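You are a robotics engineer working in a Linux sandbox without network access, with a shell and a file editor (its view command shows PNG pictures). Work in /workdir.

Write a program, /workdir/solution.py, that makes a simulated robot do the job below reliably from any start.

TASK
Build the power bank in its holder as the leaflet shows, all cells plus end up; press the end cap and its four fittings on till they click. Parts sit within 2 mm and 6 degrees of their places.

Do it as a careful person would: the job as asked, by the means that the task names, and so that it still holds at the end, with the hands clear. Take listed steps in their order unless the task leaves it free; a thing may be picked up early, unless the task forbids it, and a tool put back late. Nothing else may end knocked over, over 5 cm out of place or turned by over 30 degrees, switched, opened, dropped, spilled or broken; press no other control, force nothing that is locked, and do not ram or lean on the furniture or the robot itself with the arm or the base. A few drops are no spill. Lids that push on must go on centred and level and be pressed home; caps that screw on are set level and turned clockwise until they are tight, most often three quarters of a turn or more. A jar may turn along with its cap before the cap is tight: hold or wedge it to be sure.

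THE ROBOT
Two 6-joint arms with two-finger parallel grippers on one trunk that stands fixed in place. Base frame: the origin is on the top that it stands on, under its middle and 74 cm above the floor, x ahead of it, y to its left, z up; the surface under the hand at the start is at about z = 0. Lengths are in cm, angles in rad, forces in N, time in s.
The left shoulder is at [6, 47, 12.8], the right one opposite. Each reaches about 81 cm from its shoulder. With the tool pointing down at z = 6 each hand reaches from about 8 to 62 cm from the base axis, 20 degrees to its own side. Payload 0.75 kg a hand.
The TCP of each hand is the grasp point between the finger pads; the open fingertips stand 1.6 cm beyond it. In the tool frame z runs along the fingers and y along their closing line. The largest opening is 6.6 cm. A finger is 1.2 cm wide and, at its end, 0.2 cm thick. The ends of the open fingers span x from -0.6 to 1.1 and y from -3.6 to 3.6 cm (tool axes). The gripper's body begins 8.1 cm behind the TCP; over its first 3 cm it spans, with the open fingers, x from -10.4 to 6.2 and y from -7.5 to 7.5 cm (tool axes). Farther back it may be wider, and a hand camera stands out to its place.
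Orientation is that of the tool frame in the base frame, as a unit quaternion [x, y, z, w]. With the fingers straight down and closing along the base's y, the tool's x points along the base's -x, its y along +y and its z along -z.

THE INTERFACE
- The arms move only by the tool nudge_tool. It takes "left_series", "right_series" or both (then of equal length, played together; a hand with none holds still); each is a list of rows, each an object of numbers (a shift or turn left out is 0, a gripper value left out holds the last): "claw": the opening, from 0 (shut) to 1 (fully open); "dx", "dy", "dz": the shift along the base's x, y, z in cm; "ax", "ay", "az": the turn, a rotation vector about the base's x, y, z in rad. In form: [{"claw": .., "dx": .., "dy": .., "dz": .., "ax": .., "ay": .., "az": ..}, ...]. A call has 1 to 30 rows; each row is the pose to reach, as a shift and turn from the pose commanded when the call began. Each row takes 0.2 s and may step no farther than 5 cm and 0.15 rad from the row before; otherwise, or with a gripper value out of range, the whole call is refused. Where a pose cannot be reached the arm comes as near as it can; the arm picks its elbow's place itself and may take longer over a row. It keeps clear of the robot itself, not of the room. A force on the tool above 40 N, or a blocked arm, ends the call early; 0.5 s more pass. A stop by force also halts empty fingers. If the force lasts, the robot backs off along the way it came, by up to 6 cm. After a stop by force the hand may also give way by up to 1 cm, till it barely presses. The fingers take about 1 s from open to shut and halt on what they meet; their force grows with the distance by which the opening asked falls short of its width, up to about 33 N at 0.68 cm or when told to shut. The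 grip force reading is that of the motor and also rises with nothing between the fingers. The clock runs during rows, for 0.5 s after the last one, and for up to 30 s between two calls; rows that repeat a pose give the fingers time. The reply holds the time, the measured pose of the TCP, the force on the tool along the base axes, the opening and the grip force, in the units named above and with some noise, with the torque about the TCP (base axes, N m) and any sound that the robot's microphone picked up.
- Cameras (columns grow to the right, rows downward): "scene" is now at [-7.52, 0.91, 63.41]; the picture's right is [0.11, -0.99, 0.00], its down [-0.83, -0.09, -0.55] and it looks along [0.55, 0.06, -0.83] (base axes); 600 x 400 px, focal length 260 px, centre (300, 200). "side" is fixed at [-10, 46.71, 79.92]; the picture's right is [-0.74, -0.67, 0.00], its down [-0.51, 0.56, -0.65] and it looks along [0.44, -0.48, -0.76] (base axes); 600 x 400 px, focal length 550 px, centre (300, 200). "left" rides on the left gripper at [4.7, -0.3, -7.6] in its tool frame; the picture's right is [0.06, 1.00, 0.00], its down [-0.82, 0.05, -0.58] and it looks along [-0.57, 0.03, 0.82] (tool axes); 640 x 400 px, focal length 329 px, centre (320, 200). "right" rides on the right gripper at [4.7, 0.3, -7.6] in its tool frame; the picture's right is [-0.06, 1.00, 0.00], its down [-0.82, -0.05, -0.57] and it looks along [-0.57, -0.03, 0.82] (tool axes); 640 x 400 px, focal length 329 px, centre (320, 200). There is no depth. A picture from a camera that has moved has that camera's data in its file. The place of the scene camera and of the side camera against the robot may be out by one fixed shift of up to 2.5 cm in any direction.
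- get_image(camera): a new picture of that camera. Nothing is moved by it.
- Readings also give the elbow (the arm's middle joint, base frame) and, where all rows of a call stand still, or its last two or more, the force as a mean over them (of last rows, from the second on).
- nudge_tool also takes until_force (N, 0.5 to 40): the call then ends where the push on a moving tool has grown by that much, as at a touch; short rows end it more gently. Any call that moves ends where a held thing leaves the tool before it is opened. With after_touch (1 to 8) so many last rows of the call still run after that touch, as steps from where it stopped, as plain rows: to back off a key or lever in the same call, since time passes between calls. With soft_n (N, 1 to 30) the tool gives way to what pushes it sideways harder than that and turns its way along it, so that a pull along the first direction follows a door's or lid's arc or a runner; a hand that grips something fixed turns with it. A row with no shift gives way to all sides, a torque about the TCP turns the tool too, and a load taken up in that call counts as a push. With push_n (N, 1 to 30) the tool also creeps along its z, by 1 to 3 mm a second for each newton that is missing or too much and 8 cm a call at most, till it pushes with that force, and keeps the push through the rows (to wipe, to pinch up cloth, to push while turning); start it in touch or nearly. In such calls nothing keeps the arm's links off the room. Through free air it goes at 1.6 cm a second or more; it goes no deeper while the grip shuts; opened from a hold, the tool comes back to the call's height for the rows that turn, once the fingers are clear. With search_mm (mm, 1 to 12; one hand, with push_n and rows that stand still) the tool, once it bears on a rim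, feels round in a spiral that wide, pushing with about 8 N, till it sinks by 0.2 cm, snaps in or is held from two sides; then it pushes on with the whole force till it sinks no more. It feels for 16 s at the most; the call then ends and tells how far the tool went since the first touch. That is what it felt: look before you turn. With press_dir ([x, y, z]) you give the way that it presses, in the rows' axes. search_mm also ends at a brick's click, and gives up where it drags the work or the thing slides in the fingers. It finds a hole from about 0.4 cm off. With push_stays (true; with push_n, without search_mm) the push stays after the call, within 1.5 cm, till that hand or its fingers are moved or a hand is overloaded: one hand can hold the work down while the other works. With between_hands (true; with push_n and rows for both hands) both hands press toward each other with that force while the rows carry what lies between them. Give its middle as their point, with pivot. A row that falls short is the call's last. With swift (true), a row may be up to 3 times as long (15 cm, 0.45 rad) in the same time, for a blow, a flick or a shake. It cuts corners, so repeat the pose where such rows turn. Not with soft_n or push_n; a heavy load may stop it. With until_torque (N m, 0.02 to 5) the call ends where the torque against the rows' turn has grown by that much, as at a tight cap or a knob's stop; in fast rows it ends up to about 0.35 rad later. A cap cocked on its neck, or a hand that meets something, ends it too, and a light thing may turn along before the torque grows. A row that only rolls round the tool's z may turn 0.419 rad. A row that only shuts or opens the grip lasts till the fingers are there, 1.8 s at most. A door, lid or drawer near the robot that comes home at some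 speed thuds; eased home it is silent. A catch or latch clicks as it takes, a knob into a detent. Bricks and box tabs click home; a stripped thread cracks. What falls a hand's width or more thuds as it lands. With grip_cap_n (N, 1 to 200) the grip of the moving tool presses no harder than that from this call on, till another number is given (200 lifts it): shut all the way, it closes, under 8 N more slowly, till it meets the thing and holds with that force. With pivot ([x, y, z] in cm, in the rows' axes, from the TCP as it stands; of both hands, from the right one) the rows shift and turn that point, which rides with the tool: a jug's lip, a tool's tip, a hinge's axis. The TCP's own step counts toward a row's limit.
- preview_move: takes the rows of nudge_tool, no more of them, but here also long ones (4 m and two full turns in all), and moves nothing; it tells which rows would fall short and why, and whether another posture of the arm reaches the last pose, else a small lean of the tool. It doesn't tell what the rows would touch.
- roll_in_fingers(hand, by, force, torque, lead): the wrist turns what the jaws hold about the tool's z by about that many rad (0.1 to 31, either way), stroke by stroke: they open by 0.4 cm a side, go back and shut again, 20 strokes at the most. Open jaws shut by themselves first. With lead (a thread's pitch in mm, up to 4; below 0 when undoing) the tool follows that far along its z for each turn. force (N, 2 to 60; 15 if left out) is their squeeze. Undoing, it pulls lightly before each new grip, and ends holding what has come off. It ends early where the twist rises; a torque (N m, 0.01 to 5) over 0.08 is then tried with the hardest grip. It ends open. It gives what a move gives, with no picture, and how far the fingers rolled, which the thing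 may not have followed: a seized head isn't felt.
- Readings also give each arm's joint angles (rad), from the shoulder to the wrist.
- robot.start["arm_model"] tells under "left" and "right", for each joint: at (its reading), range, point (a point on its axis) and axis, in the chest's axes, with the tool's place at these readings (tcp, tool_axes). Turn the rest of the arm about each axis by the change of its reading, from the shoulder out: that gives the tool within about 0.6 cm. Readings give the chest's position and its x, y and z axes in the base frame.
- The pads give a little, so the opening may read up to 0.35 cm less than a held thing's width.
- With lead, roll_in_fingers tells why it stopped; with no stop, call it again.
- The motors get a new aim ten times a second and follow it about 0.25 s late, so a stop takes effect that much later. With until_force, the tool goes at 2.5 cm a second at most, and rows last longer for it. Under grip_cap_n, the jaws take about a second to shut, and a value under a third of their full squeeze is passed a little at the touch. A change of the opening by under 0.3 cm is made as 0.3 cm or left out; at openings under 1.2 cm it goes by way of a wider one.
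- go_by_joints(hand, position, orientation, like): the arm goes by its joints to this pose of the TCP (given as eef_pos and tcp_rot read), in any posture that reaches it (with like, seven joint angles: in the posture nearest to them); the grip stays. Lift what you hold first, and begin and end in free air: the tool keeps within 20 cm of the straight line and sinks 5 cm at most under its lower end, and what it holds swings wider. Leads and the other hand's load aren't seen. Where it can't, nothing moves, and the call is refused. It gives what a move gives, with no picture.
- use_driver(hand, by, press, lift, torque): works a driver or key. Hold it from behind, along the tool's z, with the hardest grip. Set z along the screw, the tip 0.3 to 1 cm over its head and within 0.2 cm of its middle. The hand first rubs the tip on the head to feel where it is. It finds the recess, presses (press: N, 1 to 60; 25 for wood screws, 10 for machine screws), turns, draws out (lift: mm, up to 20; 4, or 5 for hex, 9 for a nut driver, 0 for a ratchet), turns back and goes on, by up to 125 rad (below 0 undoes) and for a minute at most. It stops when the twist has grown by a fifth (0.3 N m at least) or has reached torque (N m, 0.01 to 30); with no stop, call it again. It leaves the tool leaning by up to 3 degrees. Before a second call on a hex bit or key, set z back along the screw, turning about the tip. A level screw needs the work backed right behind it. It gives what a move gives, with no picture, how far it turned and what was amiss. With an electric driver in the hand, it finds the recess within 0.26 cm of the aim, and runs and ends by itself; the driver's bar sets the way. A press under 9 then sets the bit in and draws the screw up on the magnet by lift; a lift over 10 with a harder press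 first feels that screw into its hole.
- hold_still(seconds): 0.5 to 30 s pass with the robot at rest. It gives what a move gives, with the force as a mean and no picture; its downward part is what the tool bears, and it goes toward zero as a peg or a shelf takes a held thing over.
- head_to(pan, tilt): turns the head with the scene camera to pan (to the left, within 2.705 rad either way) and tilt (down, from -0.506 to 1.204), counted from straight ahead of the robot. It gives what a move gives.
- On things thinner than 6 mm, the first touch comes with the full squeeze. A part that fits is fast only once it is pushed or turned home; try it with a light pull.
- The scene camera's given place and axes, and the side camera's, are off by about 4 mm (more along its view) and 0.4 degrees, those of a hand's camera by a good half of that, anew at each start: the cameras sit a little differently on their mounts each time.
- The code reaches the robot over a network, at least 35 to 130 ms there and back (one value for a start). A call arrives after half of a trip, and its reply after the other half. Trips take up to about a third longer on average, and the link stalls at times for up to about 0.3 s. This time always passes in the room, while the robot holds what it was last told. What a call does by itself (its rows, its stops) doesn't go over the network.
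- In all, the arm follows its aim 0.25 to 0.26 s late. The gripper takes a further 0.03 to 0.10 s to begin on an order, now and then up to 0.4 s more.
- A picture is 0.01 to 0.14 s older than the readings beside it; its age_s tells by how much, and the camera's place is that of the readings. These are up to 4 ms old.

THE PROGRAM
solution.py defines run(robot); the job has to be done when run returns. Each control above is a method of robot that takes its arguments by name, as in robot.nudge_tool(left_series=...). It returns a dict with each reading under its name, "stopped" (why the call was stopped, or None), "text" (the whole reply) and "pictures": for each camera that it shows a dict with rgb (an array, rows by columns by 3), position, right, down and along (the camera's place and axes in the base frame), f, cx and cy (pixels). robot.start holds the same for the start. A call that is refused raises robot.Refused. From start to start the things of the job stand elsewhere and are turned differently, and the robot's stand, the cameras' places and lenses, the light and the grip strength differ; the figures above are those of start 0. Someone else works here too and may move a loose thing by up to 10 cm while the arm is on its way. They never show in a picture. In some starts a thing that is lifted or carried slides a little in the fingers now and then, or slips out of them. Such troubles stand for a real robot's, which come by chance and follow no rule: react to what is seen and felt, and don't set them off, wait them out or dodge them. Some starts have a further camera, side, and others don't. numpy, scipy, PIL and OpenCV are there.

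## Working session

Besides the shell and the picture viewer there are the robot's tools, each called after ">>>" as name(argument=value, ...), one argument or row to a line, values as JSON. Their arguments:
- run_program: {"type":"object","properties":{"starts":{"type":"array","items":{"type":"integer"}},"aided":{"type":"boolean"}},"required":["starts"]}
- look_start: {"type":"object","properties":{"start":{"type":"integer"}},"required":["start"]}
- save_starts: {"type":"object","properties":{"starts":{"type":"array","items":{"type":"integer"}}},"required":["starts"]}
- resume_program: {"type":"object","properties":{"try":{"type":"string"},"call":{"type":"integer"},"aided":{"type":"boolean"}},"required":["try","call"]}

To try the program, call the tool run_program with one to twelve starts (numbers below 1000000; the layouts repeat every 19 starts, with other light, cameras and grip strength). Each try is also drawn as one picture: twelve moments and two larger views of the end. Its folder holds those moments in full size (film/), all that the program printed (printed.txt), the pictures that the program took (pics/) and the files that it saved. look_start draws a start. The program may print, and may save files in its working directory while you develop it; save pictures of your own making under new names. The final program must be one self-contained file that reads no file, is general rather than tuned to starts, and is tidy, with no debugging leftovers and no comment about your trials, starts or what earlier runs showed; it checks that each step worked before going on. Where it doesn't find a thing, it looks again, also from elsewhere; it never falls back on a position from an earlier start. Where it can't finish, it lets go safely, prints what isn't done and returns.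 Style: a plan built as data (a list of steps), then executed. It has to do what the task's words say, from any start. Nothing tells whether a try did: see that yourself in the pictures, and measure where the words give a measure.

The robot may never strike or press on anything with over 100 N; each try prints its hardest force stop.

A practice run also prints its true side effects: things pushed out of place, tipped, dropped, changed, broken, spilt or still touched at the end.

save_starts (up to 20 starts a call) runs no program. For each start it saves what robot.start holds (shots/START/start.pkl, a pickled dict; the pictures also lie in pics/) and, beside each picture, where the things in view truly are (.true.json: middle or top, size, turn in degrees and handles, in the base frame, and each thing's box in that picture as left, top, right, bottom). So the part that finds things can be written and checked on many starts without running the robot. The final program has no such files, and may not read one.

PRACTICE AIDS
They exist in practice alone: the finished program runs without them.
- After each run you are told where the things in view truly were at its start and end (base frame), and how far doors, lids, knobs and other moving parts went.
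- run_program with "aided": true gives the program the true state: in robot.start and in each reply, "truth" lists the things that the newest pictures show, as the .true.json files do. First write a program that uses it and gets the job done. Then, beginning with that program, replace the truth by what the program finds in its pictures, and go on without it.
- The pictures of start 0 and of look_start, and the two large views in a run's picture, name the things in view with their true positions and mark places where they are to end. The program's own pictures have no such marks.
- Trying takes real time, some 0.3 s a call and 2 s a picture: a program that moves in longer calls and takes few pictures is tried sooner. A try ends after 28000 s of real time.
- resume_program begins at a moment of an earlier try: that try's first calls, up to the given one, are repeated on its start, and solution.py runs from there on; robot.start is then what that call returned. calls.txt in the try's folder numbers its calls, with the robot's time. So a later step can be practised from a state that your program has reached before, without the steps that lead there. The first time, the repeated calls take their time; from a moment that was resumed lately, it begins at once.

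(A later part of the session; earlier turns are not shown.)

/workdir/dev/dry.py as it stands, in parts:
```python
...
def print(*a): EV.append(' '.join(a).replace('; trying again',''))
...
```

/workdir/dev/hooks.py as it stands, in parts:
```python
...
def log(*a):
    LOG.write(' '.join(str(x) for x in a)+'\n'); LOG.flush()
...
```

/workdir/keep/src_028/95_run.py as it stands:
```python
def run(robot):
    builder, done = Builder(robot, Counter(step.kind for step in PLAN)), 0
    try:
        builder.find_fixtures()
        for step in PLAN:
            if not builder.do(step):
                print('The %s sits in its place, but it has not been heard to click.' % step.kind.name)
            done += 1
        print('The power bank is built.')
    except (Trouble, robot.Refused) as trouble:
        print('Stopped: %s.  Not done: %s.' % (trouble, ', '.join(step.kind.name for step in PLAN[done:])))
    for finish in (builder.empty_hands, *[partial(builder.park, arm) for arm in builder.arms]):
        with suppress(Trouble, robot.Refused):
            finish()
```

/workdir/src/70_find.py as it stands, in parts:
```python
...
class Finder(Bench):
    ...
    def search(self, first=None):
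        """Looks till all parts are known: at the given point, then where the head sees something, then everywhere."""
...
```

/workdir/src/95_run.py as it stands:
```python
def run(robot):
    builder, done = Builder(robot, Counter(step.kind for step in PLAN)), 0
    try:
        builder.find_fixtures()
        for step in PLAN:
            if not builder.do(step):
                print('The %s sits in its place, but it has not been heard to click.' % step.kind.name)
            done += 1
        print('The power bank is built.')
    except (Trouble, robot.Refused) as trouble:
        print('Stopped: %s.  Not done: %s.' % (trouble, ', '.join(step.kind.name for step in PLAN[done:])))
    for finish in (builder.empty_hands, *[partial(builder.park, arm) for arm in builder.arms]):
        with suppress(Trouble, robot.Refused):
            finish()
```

```bash
cd /workdir && python3 - <<'E'
import glob,re,numpy as np,collections
d=collections.defaultdict(list)
for f in sorted(glob.glob('runs/02[5-8]*/log.txt')):
    for l in open(f):
        if l.startswith('STEP'): k=' '.join(l.split()[2:4])
        m=re.search(r"'heard': '(\w+)'.* F \[(.*)\]",l)
        if m: d[k if k[-1].isalpha() else k.split()[0],m[1]].append(round(np.linalg.norm(eval(m[2]))))
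for k,v in d.items(): print(k,sorted(v))
E
grep -h "PRESS.*False" -B3 -A1 runs/028*/log.txt | cut -c1-200; grep -c "does not rise" runs/028*/log.txt; cat src/55_space.py src/45_hand.py
```

```text
('end cap', 'snap') [12, 13, 15, 16, 16, 17, 17, 17, 18, 19, 19, 20, 21, 21, 23, 23, 24, 24, 26, 26, 27, 27]
('red button', 'snap') [9, 9, 10, 10, 11, 11, 11, 14, 14, 14, 15, 15, 17, 17, 18, 18, 19, 19, 19, 19, 20, 23]
('yellow lens', 'snap') [12, 13, 13, 13, 14, 16, 16, 17, 19, 20, 20, 21, 22, 22, 22, 22, 22, 23, 24, 24, 25]
('yellow lens', 'pop') [6]
('port cover', 'snap') [10, 11, 11, 13, 14, 15, 15, 16, 17, 18, 18, 18, 19, 19, 19, 19, 19, 20, 20, 21, 21, 21, 21, 22, 22, 24, 24, 24, 24, 24, 25, 25, 25, 25, 26, 28, 30, 30, 32, 32, 33]
   creep 848   z 11.75 err [0.4 0.6 1.8] mm [ 0.2 -0.3 -0. ] deg F [4.3, 9.4, 16.6]
  SINK 848 from [-0.1 -0.   7.7] mm [-0.3 -0.3  0.1] deg rests -0.01 owed 0.43 now [ 0.4  0.6 -0.1] mm [ 0.2 -0.3 -0. ] deg
   call 855 {} {'stopped': 'stopped in row 1 (right hand): the force on the tool passed its limit at 40 N (the readings are from after the stop); the commanded pose is now the measured one', 'stopped 
  PRESS 6 steps, clicked False [-0.8 -0.4  0.1] mm [ 0.4 -0.4 -0. ] deg
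  jaws [0.1 0.2 0.2] mm [-0.  0. -0.] deg w 2.05
--
   creep 954   z 12.17 err [-0.2  0.1  1.5] mm [ 0.5 -0.   0.2] deg F [4.4, 22.2, 6.2]
   creep 955   z 12.12 err [-0.2 -0.   1.8] mm [ 0.9 -0.3  0.2] deg F [5.8, 22.0, 7.0]
  SINK 955 from [-0.1 -0.5  7.5] mm [ 0.1 -0.1  0.2] deg rests 0.37 owed 0.33 now [-0.2 -0.   3.7] mm [ 0.9 -0.3  0.2] deg
  PRESS 11 steps, clicked False [-1.3 -3.  -2.6] mm [-0.7  0.2  0.2] deg
  RANGE -0.11
runs/028_start76/log.txt:0
runs/028_start79/log.txt:0
runs/028_start81/log.txt:1
runs/028_start85/log.txt:0
runs/028_start87/log.txt:0
runs/028_start88/log.txt:0
runs/028_start89/log.txt:0
runs/028_start90/log.txt:0
runs/028_start91/log.txt:0
runs/028_start92/log.txt:0
runs/028_start93/log.txt:0
runs/028_start94/log.txt:0
# ---------------------------------------------------------------- keeping clear

def lattice(xs, ys, zs, radius):
    points = np.stack(np.meshgrid(xs, ys, zs), -1).reshape(-1, 3)
    return np.c_[points, np.full(len(points), radius)]


def finger_balls():
    balls = []
    for z in (1.4, 0.8, 0.1, -0.7, -1.6, -2.5, -3.5, -5.0, -6.5):
        part = min((1.46 - z) / 5, 1.2)
        balls.append(lattice(np.linspace(-0.11 - 1.8 * part, 0.94 + 0.9 * part, 3), (0.5 * part + 0.1, 2.6 * part + 0.2), [z],
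                             0.1 + 0.35 * part))
    return np.vstack(balls)


FINGER = finger_balls()
PALM = np.vstack([lattice((-2, 0, 2), np.linspace(-6.8, 6.8, 9), [-8.8], 1.4),
                  lattice((3.5, 5.3), (-1, 1), [-8.2], 1.6), lattice((-9.6, -7, -4.5), (-1.5, 1.5), (-11.3, -13.5), 1.6),
                  lattice([0], [0], (-12, -15, -18, -21), 4.5)])
POLE = [Thing(Kind('foot of the pole', (10.6, 10.6, 7.6), [Slab(disc(4.7), 0, 5, 'grey')], turns=0), np.eye(4)),
        Thing(Kind('pole', (7.2, 7.2, 70), [], turns=0), spin(EY, -5 * DEG))]


def room(arm, q, width, obstacles, load=None, table=True):
    """How far the arm in posture q, with the points `load` in its tool frame, stays from the table and the obstacles."""
    T, _, joints = arm.chain.bent(q)
    finger = FINGER + (0, width / 2, 0, 0)
    balls = np.vstack([finger, finger * (1, -1, 1, 1), PALM] + ([] if load is None else [np.c_[load, load[:, 0] * 0]]))
    points = np.vstack([apply(T, balls[:, :3]), np.linspace(joints[2], joints[4], 7)])
    radii = np.r_[balls[:, 3], np.full(7, 4.0)]
    least = (points[:, 2] - radii).min() if table else 5.0
    for thing in obstacles:
        near = np.linalg.norm(points - thing.middle, axis=1) - radii < np.linalg.norm(thing.kind.size) / 2 + least
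        if near.any():
            least = min(least, (thing.distance(points[near]) - radii[near]).min())
    return least


def lifted(arm, q, height):
    """Posture q with the arm swung up, at the shoulder while that leans forward, till the tool is that high."""
    q = q.copy()
    while arm.chain.tool(q)[2, 3] < height and q[2] > 0.4:
        q[1 if q[1] > -0.1 else 2] -= 0.02
        q[4] += 0.02 * (q[4] < 2.05)
    return q


def detour(arm, goal, free):
    """A way to the posture `goal`, found by growing a tree from each end toward random postures; or None."""
    def grow(tree, target):
        branch = min(tree, key=lambda vias: np.linalg.norm((vias[-1] - target) * (3, 3, 2, 1, 1, 0.6)))
        steps = arm.arc(branch[-1], target)
        clear = list(takewhile(free, steps))
        tree.append(branch + clear[-1:])
        return tree[-1], len(clear) == len(steps)

    chance, trees = np.random.default_rng(0), [[[arm.q]], [[goal]]]
    for order in (1, -1) * 150:
        first, second = trees[::order]
        target = arm.q + (goal - arm.q) * chance.random() + chance.normal(size=6) * (0.3, 0.3, 0.4, 0.3, 0.4, 0.8)
        one = grow(first, target)[0]
        other, met = grow(second, one[-1])
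        if met:
            vias, path = (one + other[-2::-1])[::order], []
            while len(vias) > 1:
                far = next(k for k in range(len(vias) - 1, 0, -1) if k == 1 or all(map(free, arm.arc(vias[0], vias[k]))))
                path, vias = path + arm.arc(vias[0], vias[far]) + [vias[far]], vias[far:]
            return path
    return None


def route(arm, goal, width, obstacles):
    """The lowest of some plain ways to the posture `goal` that keeps clear, else a detour, else None."""
    load = apply(arm.grip, arm.held.outline()) if arm.held else None
    ends = np.array([room(arm, q, width, obstacles, load) for q in (arm.q, goal)])
    tips = np.array([arm.chain.tool(q)[:3, 3] for q in (arm.q, goal)])

    def free(q, margin=0.9, plumb=True, climb=0.8):
        """Whether there is that margin, or nearly as much room as at an end close by, and the hand has climbed."""
        tip = arm.chain.tool(q)[:3, 3]
        away = np.linalg.norm((tips - tip) * (1, 1, not plumb), axis=1)
        return (arm.chain.usable(q, 0) and tip[2] > min(11, *(tips[:, 2] + climb * away - 0.5)) * (climb > 0)
                and room(arm, q, width, obstacles, load) >= min(margin, *(ends - 0.15 + 0.1 * margin * away)))

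    for margin, plumb in ((1.5, 0), (1.5, 3), (0.7, 0), (0.7, 3), (0.7, 7)):
        up, down = ([q] + (arm.line(raised(arm.chain.tool(q), plumb), q=q) if plumb else []) for q in (arm.q, goal))
        for height, drawn_in in ((0, 0), (11, 0), (14, 0), (18, 0), (23, 0), (18, 0.4), (25, 0.4), (25, -0.4)):
            vias = [lifted(arm, q, height) for q in (up[-1], down[-1])]
            if drawn_in:
                vias.insert(1, lifted(arm, sum(vias) / 2 + np.array([0, -0.7, 1, 0, -0.3, 0]) * drawn_in, height))
            path = list(up)
            for q in vias + down[-1:]:
                if np.abs(q - path[-1]).max() > 1e-6:
                    path += arm.arc(path[-1], q)
            path = path[1:] + down[-2::-1] or [goal]
            if all(free(q, margin, plumb, 0) for q in path):
                return path
    return detour(arm, goal, free)
class Fingers:
    """The outline of both fingers in their own camera's picture.  `mount` is the camera's pose in the tool frame."""

    RIM = np.array([(1.82, 2.59, -3.5), (0.94, 0.0, 1.46), (-0.11, 0.0, 1.46), (-1.88, 0.49, -3.5)])
    ROOT = np.array([(-1.88, 9.0, -3.5), (1.0, 9.0, -3.5)])
    KNUCKLE = np.array([(2.35, 1.0, -4.0), (2.35, 9.0, -4.0), (0.0, 9.0, -5.0), (0.0, 1.0, -5.0)])

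    def __init__(self, view, mount, width):
        self.view, self.width = view, width
        self.mask = np.zeros(view.rgb.shape[:2], np.uint8)
        for side in (-1, 1):
            for outline in (np.vstack([self.RIM, self.ROOT]), self.KNUCKLE):
                cv2.fillPoly(self.mask, [np.round(self.pixels(outline, side, mount) * 16).astype(np.int32)], 1, shift=4)
        self.near = cv2.dilate(self.mask, np.ones((9, 9), np.uint8))

    def pixels(self, points, side, mount):
        p = apply(inv(mount), (points + (0, self.width / 2, 0)) * (1, side, 1))
        return p[:, :2] / p[:, 2:] * self.view.f + self.view.centre

    @staticmethod
    def at(mask, uv):
        return mask[np.clip(np.round(uv[:, 1]).astype(int), 0, mask.shape[0] - 1),
                    np.clip(np.round(uv[:, 0]).astype(int), 0, mask.shape[1] - 1)] > 0

    def cast(self, uv, reach, colour):
        hidden = self.at(self.mask, uv)
        reach[hidden], colour[hidden] = 1.0, paint('black')

    def rims(self, mount):
        """For the three edges at the end of each finger: where it starts, where it ends, and its outward normal."""
        for side in (-1, 1):
            uv = self.pixels(self.RIM, side, mount)
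            for a, b in ((uv[1], uv[1] + (uv[0] - uv[1]) * 0.4), (uv[1], uv[2]), (uv[2], uv[2] + (uv[3] - uv[2]) * 0.6)):
                normal = unit((b - a)[::-1] * (1, -1))
                yield a, b, normal * np.sign(normal @ (a - uv.mean(0)))

    def measure(self, mount, span):
        """Finds those edges in the picture."""
        s, self.seen = np.arange(-span, span, 0.1), []
        for a, b, normal in self.rims(mount):
            points = a + np.linspace(0.2, 0.8, 5)[:, None] * (b - a)
            line = points[:, None] + normal * s[:, None]
            level = sum(self.view.sample(line + normal[::-1] * (k, -k)) for k in range(-2, 3)).mean(2) / 5
            slope = gaussian_filter1d(level, 7, axis=1, order=1) * 10
            self.seen.append((points + normal * s[slope.argmax(1), None])[slope.max(1) > 0.03])

    def misfit(self, mount):
        return np.concatenate([(seen - a) @ normal for (a, _, normal), seen in zip(self.rims(mount), self.seen)])
```

```bash
cd /workdir && grep -l "'pop'" runs/02[5-8]*/log.txt; grep -h -B1 "PRESS [0-9]" runs/02[678]*/log.txt | grep -o "rests \S*" | awk '{print $2}' | sort -n | tr '\n' ' '; echo; f=$(grep -l "PRESS 11 steps, clicked False" runs/028*/log.txt); echo $f; grep -B32 -A40 "PRESS 11 steps, clicked False" $f | grep -v locate | cut -c1-170
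```

```text
runs/026_start26/log.txt
0.37 
runs/028_start81/log.txt
RESULT yellow lens True [-0.1 -0.2 -0.8] mm [-0.5  0.1  0.1] deg
SAVED s13.pkl call 925
STEP 14 port cover 925 time 1560 cpu 115
 PICK 925 port cover right [  2.51 -17.5    0.52] tilt 0 gap 1.4 tool z [-0. -0. -1.]
   creep 933 T z 3.80 err [ 0.7 -0.2  0.1] mm [ 0.4 -0.1  0.3] deg F [0.6, 2.8, 6.4]
   creep 934   z 3.10 err [ 0.8 -0.  -0. ] mm [ 0.4 -0.3  0.3] deg F [0.1, 2.8, 5.8]
   creep 935 T z 2.55 err [-1.7 -0.  -0. ] mm [0.1 0.4 0. ] deg F [-1.2, 2.1, 6.5]
   creep 936   z 2.10 err [-1.1  0.  -0.3] mm [0.  0.3 0. ] deg F [-1.2, 3.0, 6.4]
  jaws [0.3 0.1 0.1] mm [0.1 0.1 0. ] deg w 0.94
  grip 940 True agree 0.79 moved [-0.2  0.  -0.7] mm [ 0.  -0.1 -0. ] deg w 0.94
  tips in part [0.56 0.55]
  grip 942 True agree 0.71 moved [-0.1 -0.   0.4] mm [-0.  0.  0.] deg w 0.94
  grip 944 True agree 0.73 moved [0.1 0.  0. ] mm [-0.  -0.2  0. ] deg w 0.93
  grip 947 True agree 0.66 moved [-0.1  0.  -0.4] mm [ 0.   0.9 -0. ] deg w 0.93
   creep 948 T z 13.89 err [-0.8 -0.2 -2.3] mm [-0.1  0.   0.1] deg F [5.8, 24.7, 4.9]
   creep 949   z 13.49 err [0.1 0.3 1.3] mm [ 0.1 -0.1  0.1] deg F [5.2, 21.6, 5.1]
   creep 950   z 13.19 err [ 0.2 -0.1 -0.5] mm [ 0.1 -0.1  0.2] deg F [5.5, 23.0, 3.0]
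   creep 951   z 12.94 err [ 0.1 -0.1  0.1] mm [ 0.1 -0.1  0.2] deg F [5.4, 22.1, 3.8]
   creep 952   z 12.69 err [-0.1 -0.5  0. ] mm [ 0.1 -0.1  0.2] deg F [6.0, 22.1, 3.5]
   creep 953   z 12.49 err [-0.2 -0.4 -1.2] mm [ 0.1 -0.1  0.2] deg F [6.8, 22.3, 3.8]
   creep 954   z 12.17 err [-0.2  0.1  1.5] mm [ 0.5 -0.   0.2] deg F [4.4, 22.2, 6.2]
   creep 955   z 12.12 err [-0.2 -0.   1.8] mm [ 0.9 -0.3  0.2] deg F [5.8, 22.0, 7.0]
  SINK 955 from [-0.1 -0.5  7.5] mm [ 0.1 -0.1  0.2] deg rests 0.37 owed 0.33 now [-0.2 -0.   3.7] mm [ 0.9 -0.3  0.2] deg
  PRESS 11 steps, clicked False [-1.3 -3.  -2.6] mm [-0.7  0.2  0.2] deg
  RANGE -0.11
  grip 971 False agree 0.07 moved [ 0. -0.  0.] mm [0. 0. 0.] deg w 0.9
PRINT 971 the port cover has slipped in the fingers; trying again
 SETDOWN 972 port cover [  5. -12.   0.]
  grip 974 True agree 1.00 moved [-0.6 -0.  -3.8] mm [ 0.  -1.2 -0. ] deg w 0.9
   creep 975 T z 3.22 err [-1.9 -0.7 -0.1] mm [ 0.1  0.7 -0.3] deg F [-1.3, 13.0, -2.0]
   creep 976 T z 2.62 err [ 0.   0.1 -0. ] mm [ 0.1  0.  -0.2] deg F [0.3, 3.7, 5.8]
   creep 977   z 2.12 err [-0.1  0.3  0.1] mm [ 0.1  0.  -0.2] deg F [0.0, 3.8, 5.6]
   creep 978   z 1.93 err [-0.2  0.3  0.3] mm [ 0.1  0.  -0.2] deg F [0.5, 3.3, 5.7]
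   creep 979   z 1.76 err [-0.1 -0.  -0.2] mm [0.1 0.1 0.1] deg F [-2.0, 3.6, 6.2]
   creep 980   z 1.54 err [0.1 0.1 0.1] mm [0.1 0.1 0.1] deg F [-1.2, 3.4, 10.1]
   creep 981   z 1.35 err [0.1 0.2 2. ] mm [ 0.2 -0.1  0.1] deg F [-1.2, 5.3, 16.2]
  SINK 981 from [-0.1  0.3  6.1] mm [ 0.1  0.  -0.2] deg rests 0.03 owed 0.21 now [0.1 0.2 0.3] mm [ 0.2 -0.1  0.1] deg
  jaws [ 1.   0.7 -0. ] mm [ 0.3 -0.1  0.4] deg w 2.54
EXAMINE [  5.02 -11.98   1.  ] right [987, 989]
  FOUND port cover [  5.   -12.     0.52] z -0.00 tilt 0 yaw -44 ['0.74', '1.00']
SEARCHED time 1676 cpu 119
SAVED f989.pkl call 989
 PICK 989 port cover right [ 13.19 -17.44   0.53] tilt 0 gap 1.4 tool z [ 0.  0. -1.]
   creep 997 T z 4.08 err [ 0.2 -0.9 -0.4] mm [ 0.2 -0.3  0.2] deg F [0.3, 1.5, 7.4]
   creep 998   z 3.38 err [-0.1  0.8  0.2] mm [ 0.1 -0.3  0.3] deg F [1.0, 1.9, 4.9]
   creep 999   z 2.83 err [-0.5  0.   0.3] mm [ 0.1 -0.3  0.4] deg F [-0.1, 1.8, 6.0]
   creep 1000   z 2.38 err [ 0.2 -0.  -0.1] mm [ 0.1 -0.2  0.7] deg F [-0.3, 3.4, 5.6]
  jaws [-0.1  0.  -0.1] mm [-0.   0.1  0. ] deg w 0.83
  grip 1004 True agree 1.00 moved [-0.2 -0.  -0.1] mm [ 0.  -0.3 -0. ] deg w 0.83
  tips in part [0.6 0.6]
  grip 1006 True agree 0.86 moved [ 0.1 -0.   0. ] mm [ 0.  0. -0.] deg w 0.83
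  grip 1008 True agree 1.00 moved [-0. -0.  0.] mm [ 0.  0. -0.] deg w 0.83
  grip 1011 True agree 0.91 moved [-0.  0.  0.] mm [ 0.   0.2 -0. ] deg w 0.83
   creep 1012 T z 13.93 err [ 0.8 -0.1 -1.8] mm [-0.5 -0.3  0. ] deg F [5.8, 21.5, 4.8]
   creep 1013 T z 13.53 err [-1.   0.1 -3. ] mm [-0.2  0.2 -0.3] deg F [5.4, 23.1, 4.0]
   creep 1014   z 13.23 err [-1.1 -0.2 -0.9] mm [-0.2  0.2 -0.1] deg F [7.1, 25.4, 4.6]
```

```bash
cd /workdir && python3 - <<'E'
import glob,re,numpy as np,collections
d=collections.defaultdict(list)
for f in sorted(glob.glob('runs/02[6-8]*/log.txt')):
    for l in open(f):
        if l.startswith('STEP'): k=l.split()[2]; ph=False
        if 'PUSHHOME' in l: ph=True
        if ' PICK' in l: ph=False
        if 'tips in part' in l: tips=min(map(float,l.split('[')[1].strip(']\n').split()))
        m=re.search(r"rests (\S+)",l)
        if m: h=float(m[1])
        m=re.search(r"PRESS (\S+) steps, clicked (\w+)",l)
        if m: d[k,ph].append((h,round(tips,2),int(m[1]),m[2][0]))
for k,v in d.items(): print(k,sorted(v))
E
grep -B25 -A6 "does not rise" runs/028_start81/log.txt | grep -v locate | cut -c1-170
```

```text
('end', False) [(0.01, 0.32, -1, 'T'), (0.02, 0.28, -1, 'T'), (0.08, 0.29, 2, 'T'), (0.08, 0.31, 1, 'T'), (0.08, 0.32, 2, 'T'), (0.08, 0.35, 1, 'T'), (0.11, 0.31, 1, 'T'), (0.12, 0.27, 5, 'T'), (0.13, 0.23, 1, 'T'), (0.13, 0.24, 3, 'T'), (0.13, 0.3, 1, 'T'), (0.14, 0.24, 1, 'T'), (0.14, 0.29, 3, 'T'), (0.14, 0.3, 1, 'T'), (0.15, 0.24, 4, 'T'), (0.15, 0.29, 3, 'T'), (0.15, 0.36, 2, 'T'), (0.16, 0.3, 3, 'T'), (0.17, 0.24, 3, 'T'), (0.19, 0.39, 3, 'T'), (0.21, 0.28, 5, 'T'), (0.24, 0.29, 5, 'T')]
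('red', False) [(-0.14, 0.65, -1, 'T'), (-0.13, 0.65, -1, 'T'), (-0.09, 0.71, -1, 'T'), (-0.08, 0.61, -1, 'T'), (-0.07, 0.6, -1, 'T'), (-0.06, 0.59, -1, 'T'), (-0.04, 0.66, -1, 'T'), (-0.02, 0.63, -1, 'T'), (-0.02, 0.69, -1, 'T'), (-0.02, 0.69, -1, 'T'), (-0.02, 0.72, -1, 'T'), (-0.01, 0.58, 6, 'F'), (0.0, 0.57, -1, 'T'), (0.0, 0.66, -1, 'T'), (0.01, 0.53, -1, 'T'), (0.02, 0.72, -1, 'T'), (0.03, 0.58, -1, 'T'), (0.05, 0.56, -1, 'T'), (0.13, 0.6, -1, 'T'), (0.13, 0.69, 1, 'T'), (0.16, 0.69, 1, 'T'), (0.29, 0.69, 1, 'T')]
('yellow', False) [(-0.01, 0.69, 1, 'T'), (0.02, 0.6, 1, 'T'), (0.03, 0.59, 1, 'T'), (0.06, 0.55, 1, 'T'), (0.08, 0.61, 3, 'T'), (0.08, 0.67, 2, 'T'), (0.09, 0.73, 1, 'T'), (0.1, 0.76, 2, 'T'), (0.11, 0.65, 1, 'T'), (0.12, 0.7, 1, 'T'), (0.13, 0.59, 4, 'T'), (0.14, 0.62, 4, 'T'), (0.15, 0.58, 2, 'T'), (0.17, 0.58, 4, 'T'), (0.17, 0.63, 1, 'T'), (0.19, 0.65, 1, 'T'), (0.2, 0.57, 6, 'F'), (0.21, 0.57, 8, 'F'), (0.21, 0.71, 1, 'T'), (0.25, 0.58, 1, 'T'), (0.26, 0.22, 1, 'T'), (0.26, 0.69, 4, 'T'), (0.27, 0.57, 6, 'T')]
('port', False) [(-0.04, 0.61, 2, 'T'), (-0.02, 0.61, 4, 'T'), (-0.0, 0.64, 5, 'T'), (0.0, 0.66, 3, 'T'), (0.01, 0.59, 2, 'T'), (0.01, 0.6, 1, 'T'), (0.01, 0.64, 4, 'T'), (0.02, 0.6, 4, 'T'), (0.03, 0.56, 4, 'T'), (0.03, 0.7, 4, 'T'), (0.04, 0.55, 6, 'T'), (0.05, 0.58, 4, 'T'), (0.05, 0.59, 2, 'T'), (0.05, 0.6, 6, 'T'), (0.05, 0.62, 4, 'T'), (0.06, 0.66, 6, 'T'), (0.07, 0.59, 4, 'T'), (0.07, 0.67, 5, 'T'), (0.07, 0.7, 3, 'T'), (0.07, 0.74, 5, 'T'), (0.08, 0.61, 1, 'T'), (0.08, 0.64, 6, 'T'), (0.1, 0.54, 2, 'T'), (0.11, 0.61, 2, 'T'), (0.12, 0.73, 3, 'T'), (0.13, 0.57, 4, 'T'), (0.13, 0.64, 6, 'T'), (0.13, 0.65, 5, 'T'), (0.13, 0.75, 1, 'T'), (0.14, 0.55, 4, 'T'), (0.15, 0.57, 1, 'T'), (0.15, 0.6, 3, 'T'), (0.15, 0.68, 5, 'T'), (0.16, 0.6, 2, 'T'),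 (0.17, 0.57, 2, 'T'), (0.17, 0.73, 5, 'T'), (0.18, 0.38, 3, 'T'), (0.18, 0.71, 4, 'T'), (0.2, 0.57, 4, 'T'), (0.2, 0.86, 1, 'T'), (0.27, 0.61, 5, 'T'), (0.37, 0.55, 11, 'F')]
('red', True) [(0.12, 0.58, -1, 'T')]
   creep 447   z 2.36 err [-0.  -0.3  0.7] mm [0.  0.1 0.4] deg F [0.4, -0.6, 4.8]
   creep 448   z 2.23 err [-0.3  0.1 -0.7] mm [0.  0.2 0.4] deg F [0.4, -1.5, 5.3]
   creep 449   z 1.97 err [-0.1  0.2  0.3] mm [-0.1  0.1  0.4] deg F [-0.8, -2.3, 5.7]
   creep 450   z 1.80 err [-0.1 -0.4  1.1] mm [-0.2  0.2  0.4] deg F [0.1, -1.1, 7.0]
   creep 451   z 1.71 err [-0.1 -0.8  1.6] mm [-0.3  0.2  0.4] deg F [-0.3, -0.2, 9.6]
  SINK 451 from [ 0.  -0.6  5.4] mm [0.  0.1 0.5] deg rests -0.36 owed 0.27 now [-0.1 -0.8 -3.6] mm [-0.3  0.2  0.4] deg
  jaws [ 0.  -0.3  0.2] mm [ 0.  -0.  -0.1] deg w 3.39
  POLES [456] tilt 90 [[None], [1.02]]
 PICK 456 cell right [ 4.79 14.93  0.93] tilt 90 gap 1.4 tool z [-0.49  0.51 -0.71]
  POLES [461, 463, 466] tilt 90 [[7.34, 7.71, 16.32], [None, None, None]]
   creep 467 T z 3.60 err [-1.5 -0.   1.3] mm [0.3 0.2 0.3] deg F [-1.6, -9.8, 3.1]
   creep 468   z 2.90 err [ 0.   0.9 -0.1] mm [1.  0.2 0.2] deg F [1.1, 4.9, 5.2]
   creep 469 T z 2.35 err [ 0.2 -2.6 -1.4] mm [-0.6  0.2  0.3] deg F [-4.1, -17.8, 2.9]
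   creep 470   z 1.90 err [ 0.4 -0.6  0.6] mm [-0.4  0.1  0.4] deg F [-3.2, -17.9, 2.2]
  jaws [0.6 0.5 0.1] mm [ 0.3 -0.4  0.1] deg w 1.66
  grip 474 True agree 1.00 moved [ 0.  -0.1  0. ] mm [-0.2 -0.  -0.2] deg w 1.66
  tips in part [5.26 4.52]
 SETDOWN 474 cell [ 2. 18.  0.]
  grip 477 True agree 1.00 moved [ 0.1 -0.   0. ] mm [0.  0.2 0. ] deg w 1.66
PRINT 477 the right hand does not rise; trying again
 SETDOWN 478 cell [ 2. 18.  0.]
  grip 480 True agree 1.00 moved [-0.  0. -0.] mm [-0. -0. -0.] deg w 1.66
   creep 481 T z 7.32 err [-0.4  0.9  6.9] mm [ 0.8  0.2 -0.1] deg F [0.1, 4.8, 1.5]
   creep 482 T z 6.72 err [0.9 2.  5.2] mm [ 0.8 -0.2  0. ] deg F [-1.5, -17.6, -0.3]
   creep 483   z 6.22 err [-0.   0.6  2.4] mm [ 1.2 -0.3  0.4] deg F [1.4, 5.3, 4.5]
   creep 484   z 6.26 err [-0.5  0.3  0.4] mm [ 1.3 -0.2  0.5] deg F [0.8, 5.8, 5.6]
```

```bash
cd /workdir && grep -v "creep\|locate\|grip \|jaws\|call " runs/028_start81/log.txt | sed -n 1,125p | cut -c1-150
```

```text
OVERVIEW 4
  FOUND mat [26.9  -0.44  0.45] z 0.30 tilt 0 yaw -90 ['0.63']
  FOUND leaflet [51.13 -7.27 13.54] z 0.31 tilt 27 yaw -91 ['0.94']
  FOUND holder [21.52 -0.22  0.7 ] z 0.30 tilt 0 yaw -90 ['0.88']
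  FOUND rack [20.63 17.35  1.05] z 0.30 tilt 0 yaw -90 ['0.86']
CALIBRATED [21.28 -0.83  0.3 ] head [-4.1 -9.5  3.5] mm [0.  0.  0.9] deg [array([-0.17, -0.36,  0.4 , -2.78, -0.83,  2.07]), array([-0.06,  0.04, -0.
STEP 0 cell 43 time 128 cpu 12
OVERVIEW 45
EXAMINE [ 42.93 -16.62   1.  ] right [47, 49]
  FOUND sleeve [ 36.38 -20.78   3.78] z 0.23 tilt 0 yaw -91 ['0.10', '0.93']
EXAMINE [ 31.23 -16.8    1.  ] right [51, 53]
  FOUND end cap [ 28.92 -20.81   1.6 ] z 1.10 tilt 0 yaw -89 ['0.93', '1.00']
EXAMINE [ 18.86 -25.2    1.  ] right [55, 57]
  FOUND yellow lens [ 18.24 -24.99   0.88] z 0.30 tilt 0 yaw 174 ['0.94', '1.00']
EXAMINE [ 13.52 -17.84   1.  ] right [59, 61]
  FOUND port cover [ 13.19 -17.44   0.53] z 0.01 tilt 0 yaw -176 ['0.37', '1.00']
EXAMINE [  2.61 -17.86   1.  ] right [63, 65]
  FOUND port cover [  2.51 -17.5    0.52] z -0.01 tilt 0 yaw -101 ['0.73', '1.00']
EXAMINE [ 8.03 11.4   1.  ] left [68, 70]
  FOUND cell [ 7.07 10.71  3.27] z 0.02 tilt 0 yaw 174 ['0.84', '0.96']
  FOUND red button [7.68 5.93 0.58] z 0.01 tilt 0 yaw 174 ['1.00', '1.00']
  FOUND cell [ 8.05 16.06  1.  ] z 1.00 tilt 90 yaw -90 ['0.61', '0.89']
EXAMINE [15.81 11.47  1.  ] left [72, 74]
EXAMINE [19.99 11.02  1.  ] left [76, 78]
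  FOUND board [30.59  8.22  1.43] z 1.03 tilt 0 yaw -87 ['0.66', '0.67']
  FOUND cell [22.65 16.66  3.86] z 0.61 tilt 0 yaw 174 ['0.87', '0.82']
  FOUND cell [22.7  12.48  3.87] z 0.62 tilt 0 yaw 174 ['0.96', '0.83']
EXAMINE [24.19 11.    1.  ] left [80, 82]
EXAMINE [24.56 21.51  1.  ] left [84, 86]
EXAMINE [20.55 23.13  1.  ] left [88, 90]
  FOUND cell [17.85 27.83  3.56] z 0.31 tilt 0 yaw 174 ['0.48', '1.00']
EXAMINE [16.57 22.54  1.  ] left [92, 94]
EXAMINE [15.92 18.53  1.  ] left [96, 98]
EXAMINE [36.74  8.34  1.  ] left [100, 102]
  FOUND gauge [36.57  8.4   1.32] z 1.02 tilt 0 yaw -89 ['0.70', '0.97']
EXAMINE [39.52 20.77  1.  ] left [104, 106]
  FOUND spacer [39.96 26.18  1.01] z 0.33 tilt 0 yaw -89 ['0.66', '0.94']
  FOUND contact strip [36.27 24.4   1.17] z 1.03 tilt 0 yaw -91 ['0.60', '0.98']
EXAMINE [ 9.23 -9.84  1.  ] right [110, 112]
  FOUND cell [ 9.54 -9.54  0.92] z 0.93 tilt 90 yaw -87 ['0.61', '0.86']
SEARCHED time 348 cpu 44
 PICK 112 cell left [ 7.07 10.71  3.27] tilt 0 gap 1.4 tool z [-0.02 -0.18 -0.98]
  POLES [116, 118, 121] tilt 0 [[3.61, 3.55, 10.13], [None, None, None]]
  tips in part [4.67 4.84]
  SINK 151 from [ 0.2 -0.2 23.7] mm [-0.4 -0.3  0.5] deg rests 1.94 owed 0.31 now [ 0.  -0.7 19.4] mm [-0.6 -0.2  0.3] deg
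  RANGE -0.02
  SINK 177 from [ 0.4 -0.1 21.7] mm [ 0.5 -0.2 -0.1] deg rests -0.08 owed 0.41 now [ 0.4 -1.4 -0.8] mm [-0.5 -0.5 -0.1] deg
RESULT cell True [-0.1  0.8 -0.3] mm [0.4 0.1 0.1] deg
STEP 1 cell 184 time 446 cpu 48
 PICK 184 cell left [22.59 16.65  3.86] tilt 0 gap 1.4 tool z [ 0.07 -0.17 -0.98]
  POLES [186, 188, 191] tilt 0 [[6.65, 6.56, 10.21], [None, None, None]]
  tips in part [4.65 4.83]
  SINK 230 from [-0.1 -0.6 24.4] mm [-0.5 -0.5 -0.2] deg rests -0.04 owed 0.37 now [-0.1 -0.9 -0.4] mm [-1.  -0.6 -0.5] deg
RESULT cell True [-0.2  0.6  0.1] mm [0.2 0.6 0.1] deg
STEP 2 cell 237 time 514 cpu 51
 PICK 237 cell left [22.7  12.5   3.87] tilt 0 gap 1.4 tool z [ 0.07 -0.16 -0.98]
  POLES [239, 241, 244] tilt 0 [[5.58, 6.67, 10.01], [None, None, None]]
  tips in part [4.6  4.78]
  SINK 277 from [ 0.1 -0.3 22.3] mm [-0.4 -0.5  0.2] deg rests -0.07 owed 0.42 now [ 0.2 -1.5 -0.7] mm [-1.  -0.5  0.1] deg
RESULT cell True [ 0.4 -0.8  0.8] mm [-0.5  0.1 -0. ] deg
STEP 3 cell 284 time 580 cpu 54
 PICK 284 cell left [17.87 27.81  3.56] tilt 0 gap 1.4 tool z [-0.16 -0.07 -0.98]
  POLES [286, 288, 291] tilt 1 [[4.36, 5.37, 10.23], [None, None, None]]
  tips in part [4.98 5.16]
  SINK 333 from [ 0.1 -0.2 22. ] mm [-0.9 -0.3  0. ] deg rests -0.13 owed 0.45 now [ 0.3 -2.5 -1.3] mm [-2.7 -1.1 -0.3] deg
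RESULT cell True [-1.3 -0.8  0.7] mm [-0.3  0.9  0. ] deg
STEP 4 cell 340 time 650 cpu 57
  POLES [342] tilt 90 [[None], [1.01]]
 PICK 342 cell left [ 8.03 16.08  0.96] tilt 90 gap 1.4 tool z [ 0.71  0.   -0.71]
  POLES [344, 346, 349] tilt 91 [[None, None, None], [None, None, None]]
  tips in part [4.53 5.26]
 SETDOWN 357 cell [ 5. 12.  0.]
  SINK 367 from [-0.5  0.6  5.8] mm [-0.3 -0.3 -0.1] deg rests -0.06 owed 0.19 now [-0.5 -1.2 -0.6] mm [-0.5 -0.1 -0.3] deg
 PICK 370 cell left [ 4.95 11.88  3.25] tilt 0 gap 1.4 tool z [ 0.04 -0.17 -0.98]
  POLES [372, 374, 377] tilt 0 [[5.22, 4.76, 8.54], [None, None, None]]
  tips in part [4.69 4.88]
  SINK 410 from [ 0.2  0.2 21.4] mm [-0.1 -0.1  0.1] deg rests -0.14 owed 0.39 now [-0.  -2.  -1.4] mm [-2.4 -0.8 -0.3] deg
RESULT cell True [-0.6  0.5  0.2] mm [0.7 0.3 0. ] deg
STEP 5 cell 417 time 754 cpu 61
  POLES [421] tilt 90 [[None], [1.12]]
 PICK 421 cell left [ 9.57 -9.69  0.88] tilt 90 gap 1.4 tool z [ 0. -0. -1.]
  POLES [426, 428, 431] tilt 90 [[None, None, None], [None, None, None]]
  tips in part [2.75 3.8 ]
 SETDOWN 439 cell [ 5. 15.  0.]
  SINK 451 from [ 0.  -0.6  5.4] mm [0.  0.1 0.5] deg rests -0.36 owed 0.27 now [-0.1 -0.8 -3.6] mm [-0.3  0.2  0.4] deg
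  POLES [456] tilt 90 [[None], [1.02]]
 PICK 456 cell right [ 4.79 14.93  0.93] tilt 90 gap 1.4 tool z [-0.49  0.51 -0.71]
  POLES [461, 463, 466] tilt 90 [[7.34, 7.71, 16.32], [None, None, None]]
  tips in part [5.26 4.52]
 SETDOWN 474 cell [ 2. 18.  0.]
PRINT 477 the right hand does not rise; trying again
 SETDOWN 478 cell [ 2. 18.  0.]
  SINK 488 from [-0.   0.6  8.4] mm [ 1.2 -0.3  0.4] deg rests -0.09 owed 0.29 now [-0.   0.5 -0.9] mm [ 0.9 -0.2  0.4] deg
 PICK 492 cell left [ 2.01 18.06  3.25] tilt 0 gap 1.4 tool z [-0.03 -0.17 -0.98]
  POLES [497, 499, 502] tilt 0 [[3.33, 5.65, 10.23], [None, None, None]]
  tips in part [4.68 4.86]
  UNUSED 517
  SINK 534 from [ 0.3  0.  22.4] mm [-0.1  0.1  0.4] deg rests -0.11 owed 0.44 now [-0.  -1.2 -1.1] mm [-0.4  0.3  0.1] deg
RESULT cell True [-1.  -0.5  0.4] mm [-0.3  1.   0. ] deg
STEP 6 spacer 541 time 936 cpu 71
 PICK 541 spacer left [39.96 26.18  1.01] tilt 0 gap 1.4 tool z [-0.   -0.11 -0.99]
  tips in part [0.29 0.39]
  SINK 576 from [-0.1  0.   9.1] mm [-0.1 -0.4  0. ] deg rests -0.17 owed 0.47 now [ 0.8 -1.3 -1.7] mm [-0.5 -0.6 -0. ] deg
RESULT spacer True [-0.1  0.1 -0.3] mm [-0.3 -0.1 -0. ] deg
STEP 7 contact strip 583 time 1004 cpu 78
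 PICK 583 contact strip left [36.27 24.4   1.17] tilt 0 gap 1.4 tool z [ 0. -0. -1.]
  tips in part [0.02 0.01]
  SINK 623 from [-0.1 -0.1  8.4] mm [-0.5  0.1  0.1] deg rests 0.00 owed 0.39 now [ 0.4 -0.4  0. ] mm [-0.8  0.1 -0. ] deg
RESULT contact strip True [-0.1 -0.2 -0.1] mm [-1.   0.   0.1] deg
STEP 8 board 630 time 1077 cpu 81
 PICK 630 board left [30.59  8.22  1.43] tilt 0 gap 1.4 tool z [ 0. -0. -1.]
  tips in part [-0.14 -0.16]
  SINK 668 from [-0.   0.6  3.9] mm [-0.2 -0.4 -0.1] deg rests 0.12 owed 0.53 now [-0.  -0.1  1.2] mm [-1.1 -0.7 -0.1] deg
RESULT board True [ 0.3 -0.  -0.9] mm [ 0.7 -0.   0. ] deg
STEP 9 gauge 675 time 1145 cpu 87
 PICK 675 gauge left [36.57  8.4   1.32] tilt 0 gap 1.4 tool z [-0. -0. -1.]
  tips in part [0.26 0.27]
  SINK 712 from [ 0.3 -0.5  5.2] mm [-0.7 -0.   0.2] deg rests 0.06 owed 0.30 now [-0.1 -0.4  0.6] mm [-0.8 -0.1  0.2] deg
RESULT gauge True [ 0.1 -0.3  0.9] mm [ 0.3  0.5 -0.2] deg
STEP 10 sleeve 719 time 1209 cpu 89
 PICK 719 sleeve right [ 36.48 -20.73   3.78] tilt 0 gap 1.4 tool z [ 0.    0.18 -0.98]
  tips in part [4.96 5.13]
  SINK 767 from [ 0.1 -0.4 65.8] mm [ 0.4 -0.2 -0. ] deg rests 0.03 owed 0.48 now [0.7 2.2 0.3] mm [ 2.  -0.7  0.1] deg
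  UNUSED 774
RESULT sleeve True [-0.1  0.5 -0.6] mm [-0.3  0.1 -0.1] deg
```

```bash
cd /workdir && grep -H "^PRINT" runs/02[4-8]*/log.txt | grep -v "is built" | sed 's/runs\///; s/\/log.txt:PRINT//' | cut -c1-140
```

```text
026_start37 717 the place for the sleeve cannot be seen; trying again
026_start37 753 the place for the sleeve cannot be seen; trying again
026_start37 789 the place for the sleeve cannot be seen; trying again
026_start37 825 the place for the sleeve cannot be seen; trying again
026_start38 258 the right hand cannot get a view; trying again
026_start38 260 the right hand cannot get a view; trying again
026_start38 262 the right hand cannot get a view; trying again
026_start38 264 the right hand cannot get a view; trying again
026_start38 266 the right hand cannot get a view; trying again
026_start38 266 the right hand cannot get a view; trying again
026_start38 266 the right hand cannot get a view; trying again
026_start38 266 the right hand cannot get a view; trying again
026_start38 266 Stopped: too many tries have failed.  Not done: cell, cell, cell, spacer, contact strip, board, gauge, sleeve, end cap, red 
026_start39 1134 the port cover has slipped in the fingers; trying again
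026_start48 858 the spacer does not go in; trying again
026_start48 1158 the spacer does not go in; trying again
026_start48 1749 the fingers missed the yellow lens; trying again
026_start48 1756 the right hand cannot get a view; trying again
026_start48 1759 the right hand cannot get a view; trying again
026_start48 1762 the right hand cannot get a view; trying again
026_start48 1765 the right hand cannot get a view; trying again
026_start48 1768 the right hand cannot get a view; trying again
026_start48 1771 the right hand cannot get a view; trying again
026_start48 1774 the right hand cannot get a view; trying again
026_start48 1774 Stopped: too many tries have failed.  Not done: yellow lens, port cover, port cover.
026_start51 7 Stopped: the mat, the leaflet or the holder is not to be seen.  Not done: cell, cell, cell, cell, cell, cell, spacer, contact 
027_start57 123 the right arm has no free way; trying again
027_start57 127 the right arm has no free way; trying again
027_start57 429 there is no way to grip the cell; trying again
027_start57 438 there is no way to grip the cell; trying again
027_start57 447 there is no way to grip the cell; trying again
027_start57 456 there is no way to grip the cell; trying again
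027_start57 465 there is no way to grip the cell; trying again
027_start57 474 there is no way to grip the cell; trying again
027_start57 483 there is no way to grip the cell; trying again
027_start57 492 there is no way to grip the cell; trying again
027_start57 492 Stopped: too many tries have failed.  Not done: cell, spacer, contact strip, board, gauge, sleeve, end cap, red button, yell
027_start58 892 the red button is not where it was; trying again
027_start58 910 the red button is not where it was; trying again
027_start58 1152 the port cover has slipped in the fingers; trying again
027_start58 1218 the port cover has slipped in the fingers; trying again
027_start62 336 the cell has slipped in the fingers; trying again
027_start62 490 there is no way to grip the cell; trying again
027_start62 499 there is no way to grip the cell; trying again
027_start62 508 there is no way to grip the cell; trying again
027_start62 517 there is no way to grip the cell; trying again
027_start62 526 there is no way to grip the cell; trying again
027_start62 535 there is no way to grip the cell; trying again
027_start62 544 there is no way to grip the cell; trying again
027_start62 553 there is no way to grip the cell; trying again
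027_start62 553 Stopped: too many tries have failed.  Not done: cell, spacer, contact strip, board, gauge, sleeve, end cap, red button, yell
027_start63 1235 the port cover does not go in; trying again
027_start63 1259 the port cover is not where it was; trying again
027_start65 377 the hand met something; trying again
028_start76 284 the cell has slipped in the fingers; trying again
028_start76 1156 the port cover is not where it was; trying again
028_start76 1489 the port cover is nowhere to be seen; trying again
028_start76 1624 the port cover is not where it was; trying again
028_start76 1959 the port cover is nowhere to be seen; trying again
028_start76 2292 the port cover is nowhere to be seen; trying again
028_start76 2625 the port cover is nowhere to be seen; trying again
028_start76 2956 the port cover is nowhere to be seen; trying again
028_start76 3289 the port cover is nowhere to be seen; trying again
028_start76 3289 Stopped: too many tries have failed.  Not done: port cover.
028_start81 477 the right hand does not rise; trying again
028_start81 971 the port cover has slipped in the fingers; trying again
028_start88 403 the cell has slipped in the fingers; trying again
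028_start89 442 the cell is not where it was; trying again
028_start94 777 the yellow lens is not where it was; trying again
```

```bash
cd /workdir && grep -B14 -A40 "'pop'" runs/026_start26/log.txt | grep -v locate | cut -c1-170; cat src/95_run.py | head -3
```

```text
   creep 1178   z 12.00 err [ 0.2 -0.2  0.2] mm [ 0.9 -0.1  0. ] deg F [6.6, 11.4, 1.9]
   call 1179 {} {'stops so far': '1, the hardest at 40 N'} F [8.0, 15.0, 8.4]
   creep 1179   z 11.82 err [0.3 0.2 1.7] mm [ 1.  -0.1  0. ] deg F [8.0, 15.0, 8.4]
   call 1180 {} {'stops so far': '1, the hardest at 40 N'} F [9.1, 14.0, 8.2]
   creep 1180   z 11.79 err [0.4 0.3 1.9] mm [ 1.1 -0.2  0. ] deg F [9.1, 14.0, 8.2]
  SINK 1180 from [0.3 0.7 8.8] mm [0.8 0.1 0.1] deg rests 0.27 owed 0.38 now [0.4 0.3 2.7] mm [ 1.1 -0.2  0. ] deg
   call 1181 {} {'stops so far': '1, the hardest at 40 N'} F [5.5, 7.7, 7.6]
   call 1182 {} {'stops so far': '1, the hardest at 40 N'} F [6.4, 11.7, 11.4]
   call 1183 {} {'stops so far': '1, the hardest at 40 N'} F [3.0, 4.8, 11.7]
   call 1184 {} {'stops so far': '1, the hardest at 40 N'} F [7.9, 14.5, 20.3]
   call 1185 {} {'stops so far': '1, the hardest at 40 N'} F [1.2, 1.8, 16.4]
   call 1186 {} {'heard': 'snap', 'stops so far': '1, the hardest at 40 N'} F [4.0, 6.5, 22.7]
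   call 1187 {} {'stops so far': '1, the hardest at 40 N'} F [3.7, 4.3, 3.2]
  PRESS 6 steps, clicked True [-0.9 -1.  -0.6] mm [ 0.3 -0.2  0. ] deg
   call 1188 {} {'heard': 'pop', 'stops so far': '1, the hardest at 40 N'} F [-2.0, -3.8, -4.4]
   call 1189 {} {'stops so far': '1, the hardest at 40 N'} F [-2.2, -4.4, -2.1]
  jaws [-0.2 -0.1  0.3] mm [-0.1  0.1 -0. ] deg w 2.07
   call 1190 {} {'stops so far': '1, the hardest at 40 N'} F [-2.2, -6.5, -7.3]
   call 1191 {} {'stops so far': '1, the hardest at 40 N'} F [8.3, 11.6, 3.9]
   call 1193 {} {'stops so far': '1, the hardest at 40 N'} F [11.4, 15.6, 4.5]
RESULT yellow lens True [-0.2 -0.4  0.8] mm [-0.   0.1 -0. ] deg
SAVED s13.pkl call 1194
STEP 14 port cover 1194 time 1732 cpu 85
 PICK 1194 port cover right [ 12.82 -20.56   0.51] tilt 0 gap 1.4 tool z [ 0.15  0.14 -0.98]
   call 1195 {} {'stops so far': '1, the hardest at 40 N'} F [2.2, 11.4, 2.4]
   call 1197 {} {'stops so far': '1, the hardest at 40 N'} F [1.8, 2.2, 6.9]
   call 1199 {} {'stops so far': '1, the hardest at 40 N'} F [0.1, 11.1, 0.1]
   call 1200 {} {'stops so far': '1, the hardest at 40 N'} F [1.1, 2.8, 7.4]
   call 1202 {} {'stops so far': '1, the hardest at 40 N'} F [0.9, 2.3, 6.7]
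   creep 1202 T z 3.94 err [-0.1  1.1  1.3] mm [0.1 0.  0.2] deg F [0.9, 2.3, 6.7]
   call 1203 {} {'stops so far': '1, the hardest at 40 N'} F [-0.1, 3.2, 6.4]
   creep 1203   z 3.24 err [-0.8  1.1 -0.7] mm [0.1 0.3 0.6] deg F [-0.1, 3.2, 6.4]
   call 1204 {} {'stops so far': '1, the hardest at 40 N'} F [1.6, 3.1, 6.6]
   creep 1204 T z 2.69 err [-0.3  0.3  0.3] mm [ 0.  -0.   0.1] deg F [1.6, 3.1, 6.6]
   call 1205 {} {'stops so far': '1, the hardest at 40 N'} F [-2.1, 2.5, 7.5]
   creep 1205   z 2.24 err [-0.4 -0.4  0.3] mm [-0.1 -0.1  0.6] deg F [-2.1, 2.5, 7.5]
   call 1206 {} {'stops so far': '1, the hardest at 40 N'} F [-0.6, 6.0, -1.6]
   call 1207 {} {'stops so far': '1, the hardest at 40 N'} F [-0.6, 6.1, -0.4]
  jaws [-0.3  0.   0. ] mm [ 0.1 -0.1 -0.1] deg w 0.84
   call 1208 {} {'stops so far': '1, the hardest at 40 N'} F [-1.6, -0.3, -9.3]
  grip 1209 True agree 1.00 moved [ 0.1 -0.1  0.1] mm [ 0.1  0.5 -0. ] deg w 0.84
  tips in part [0.66 0.89]
   call 1210 {} {'stops so far': '1, the hardest at 40 N'} F [-8.6, -16.0, -5.0]
  grip 1211 True agree 1.00 moved [ 0.1 -0.   0.1] mm [-0.   0.1 -0. ] deg w 0.84
def run(robot):
    builder, done = Builder(robot, Counter(step.kind for step in PLAN)), 0
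    try:
```

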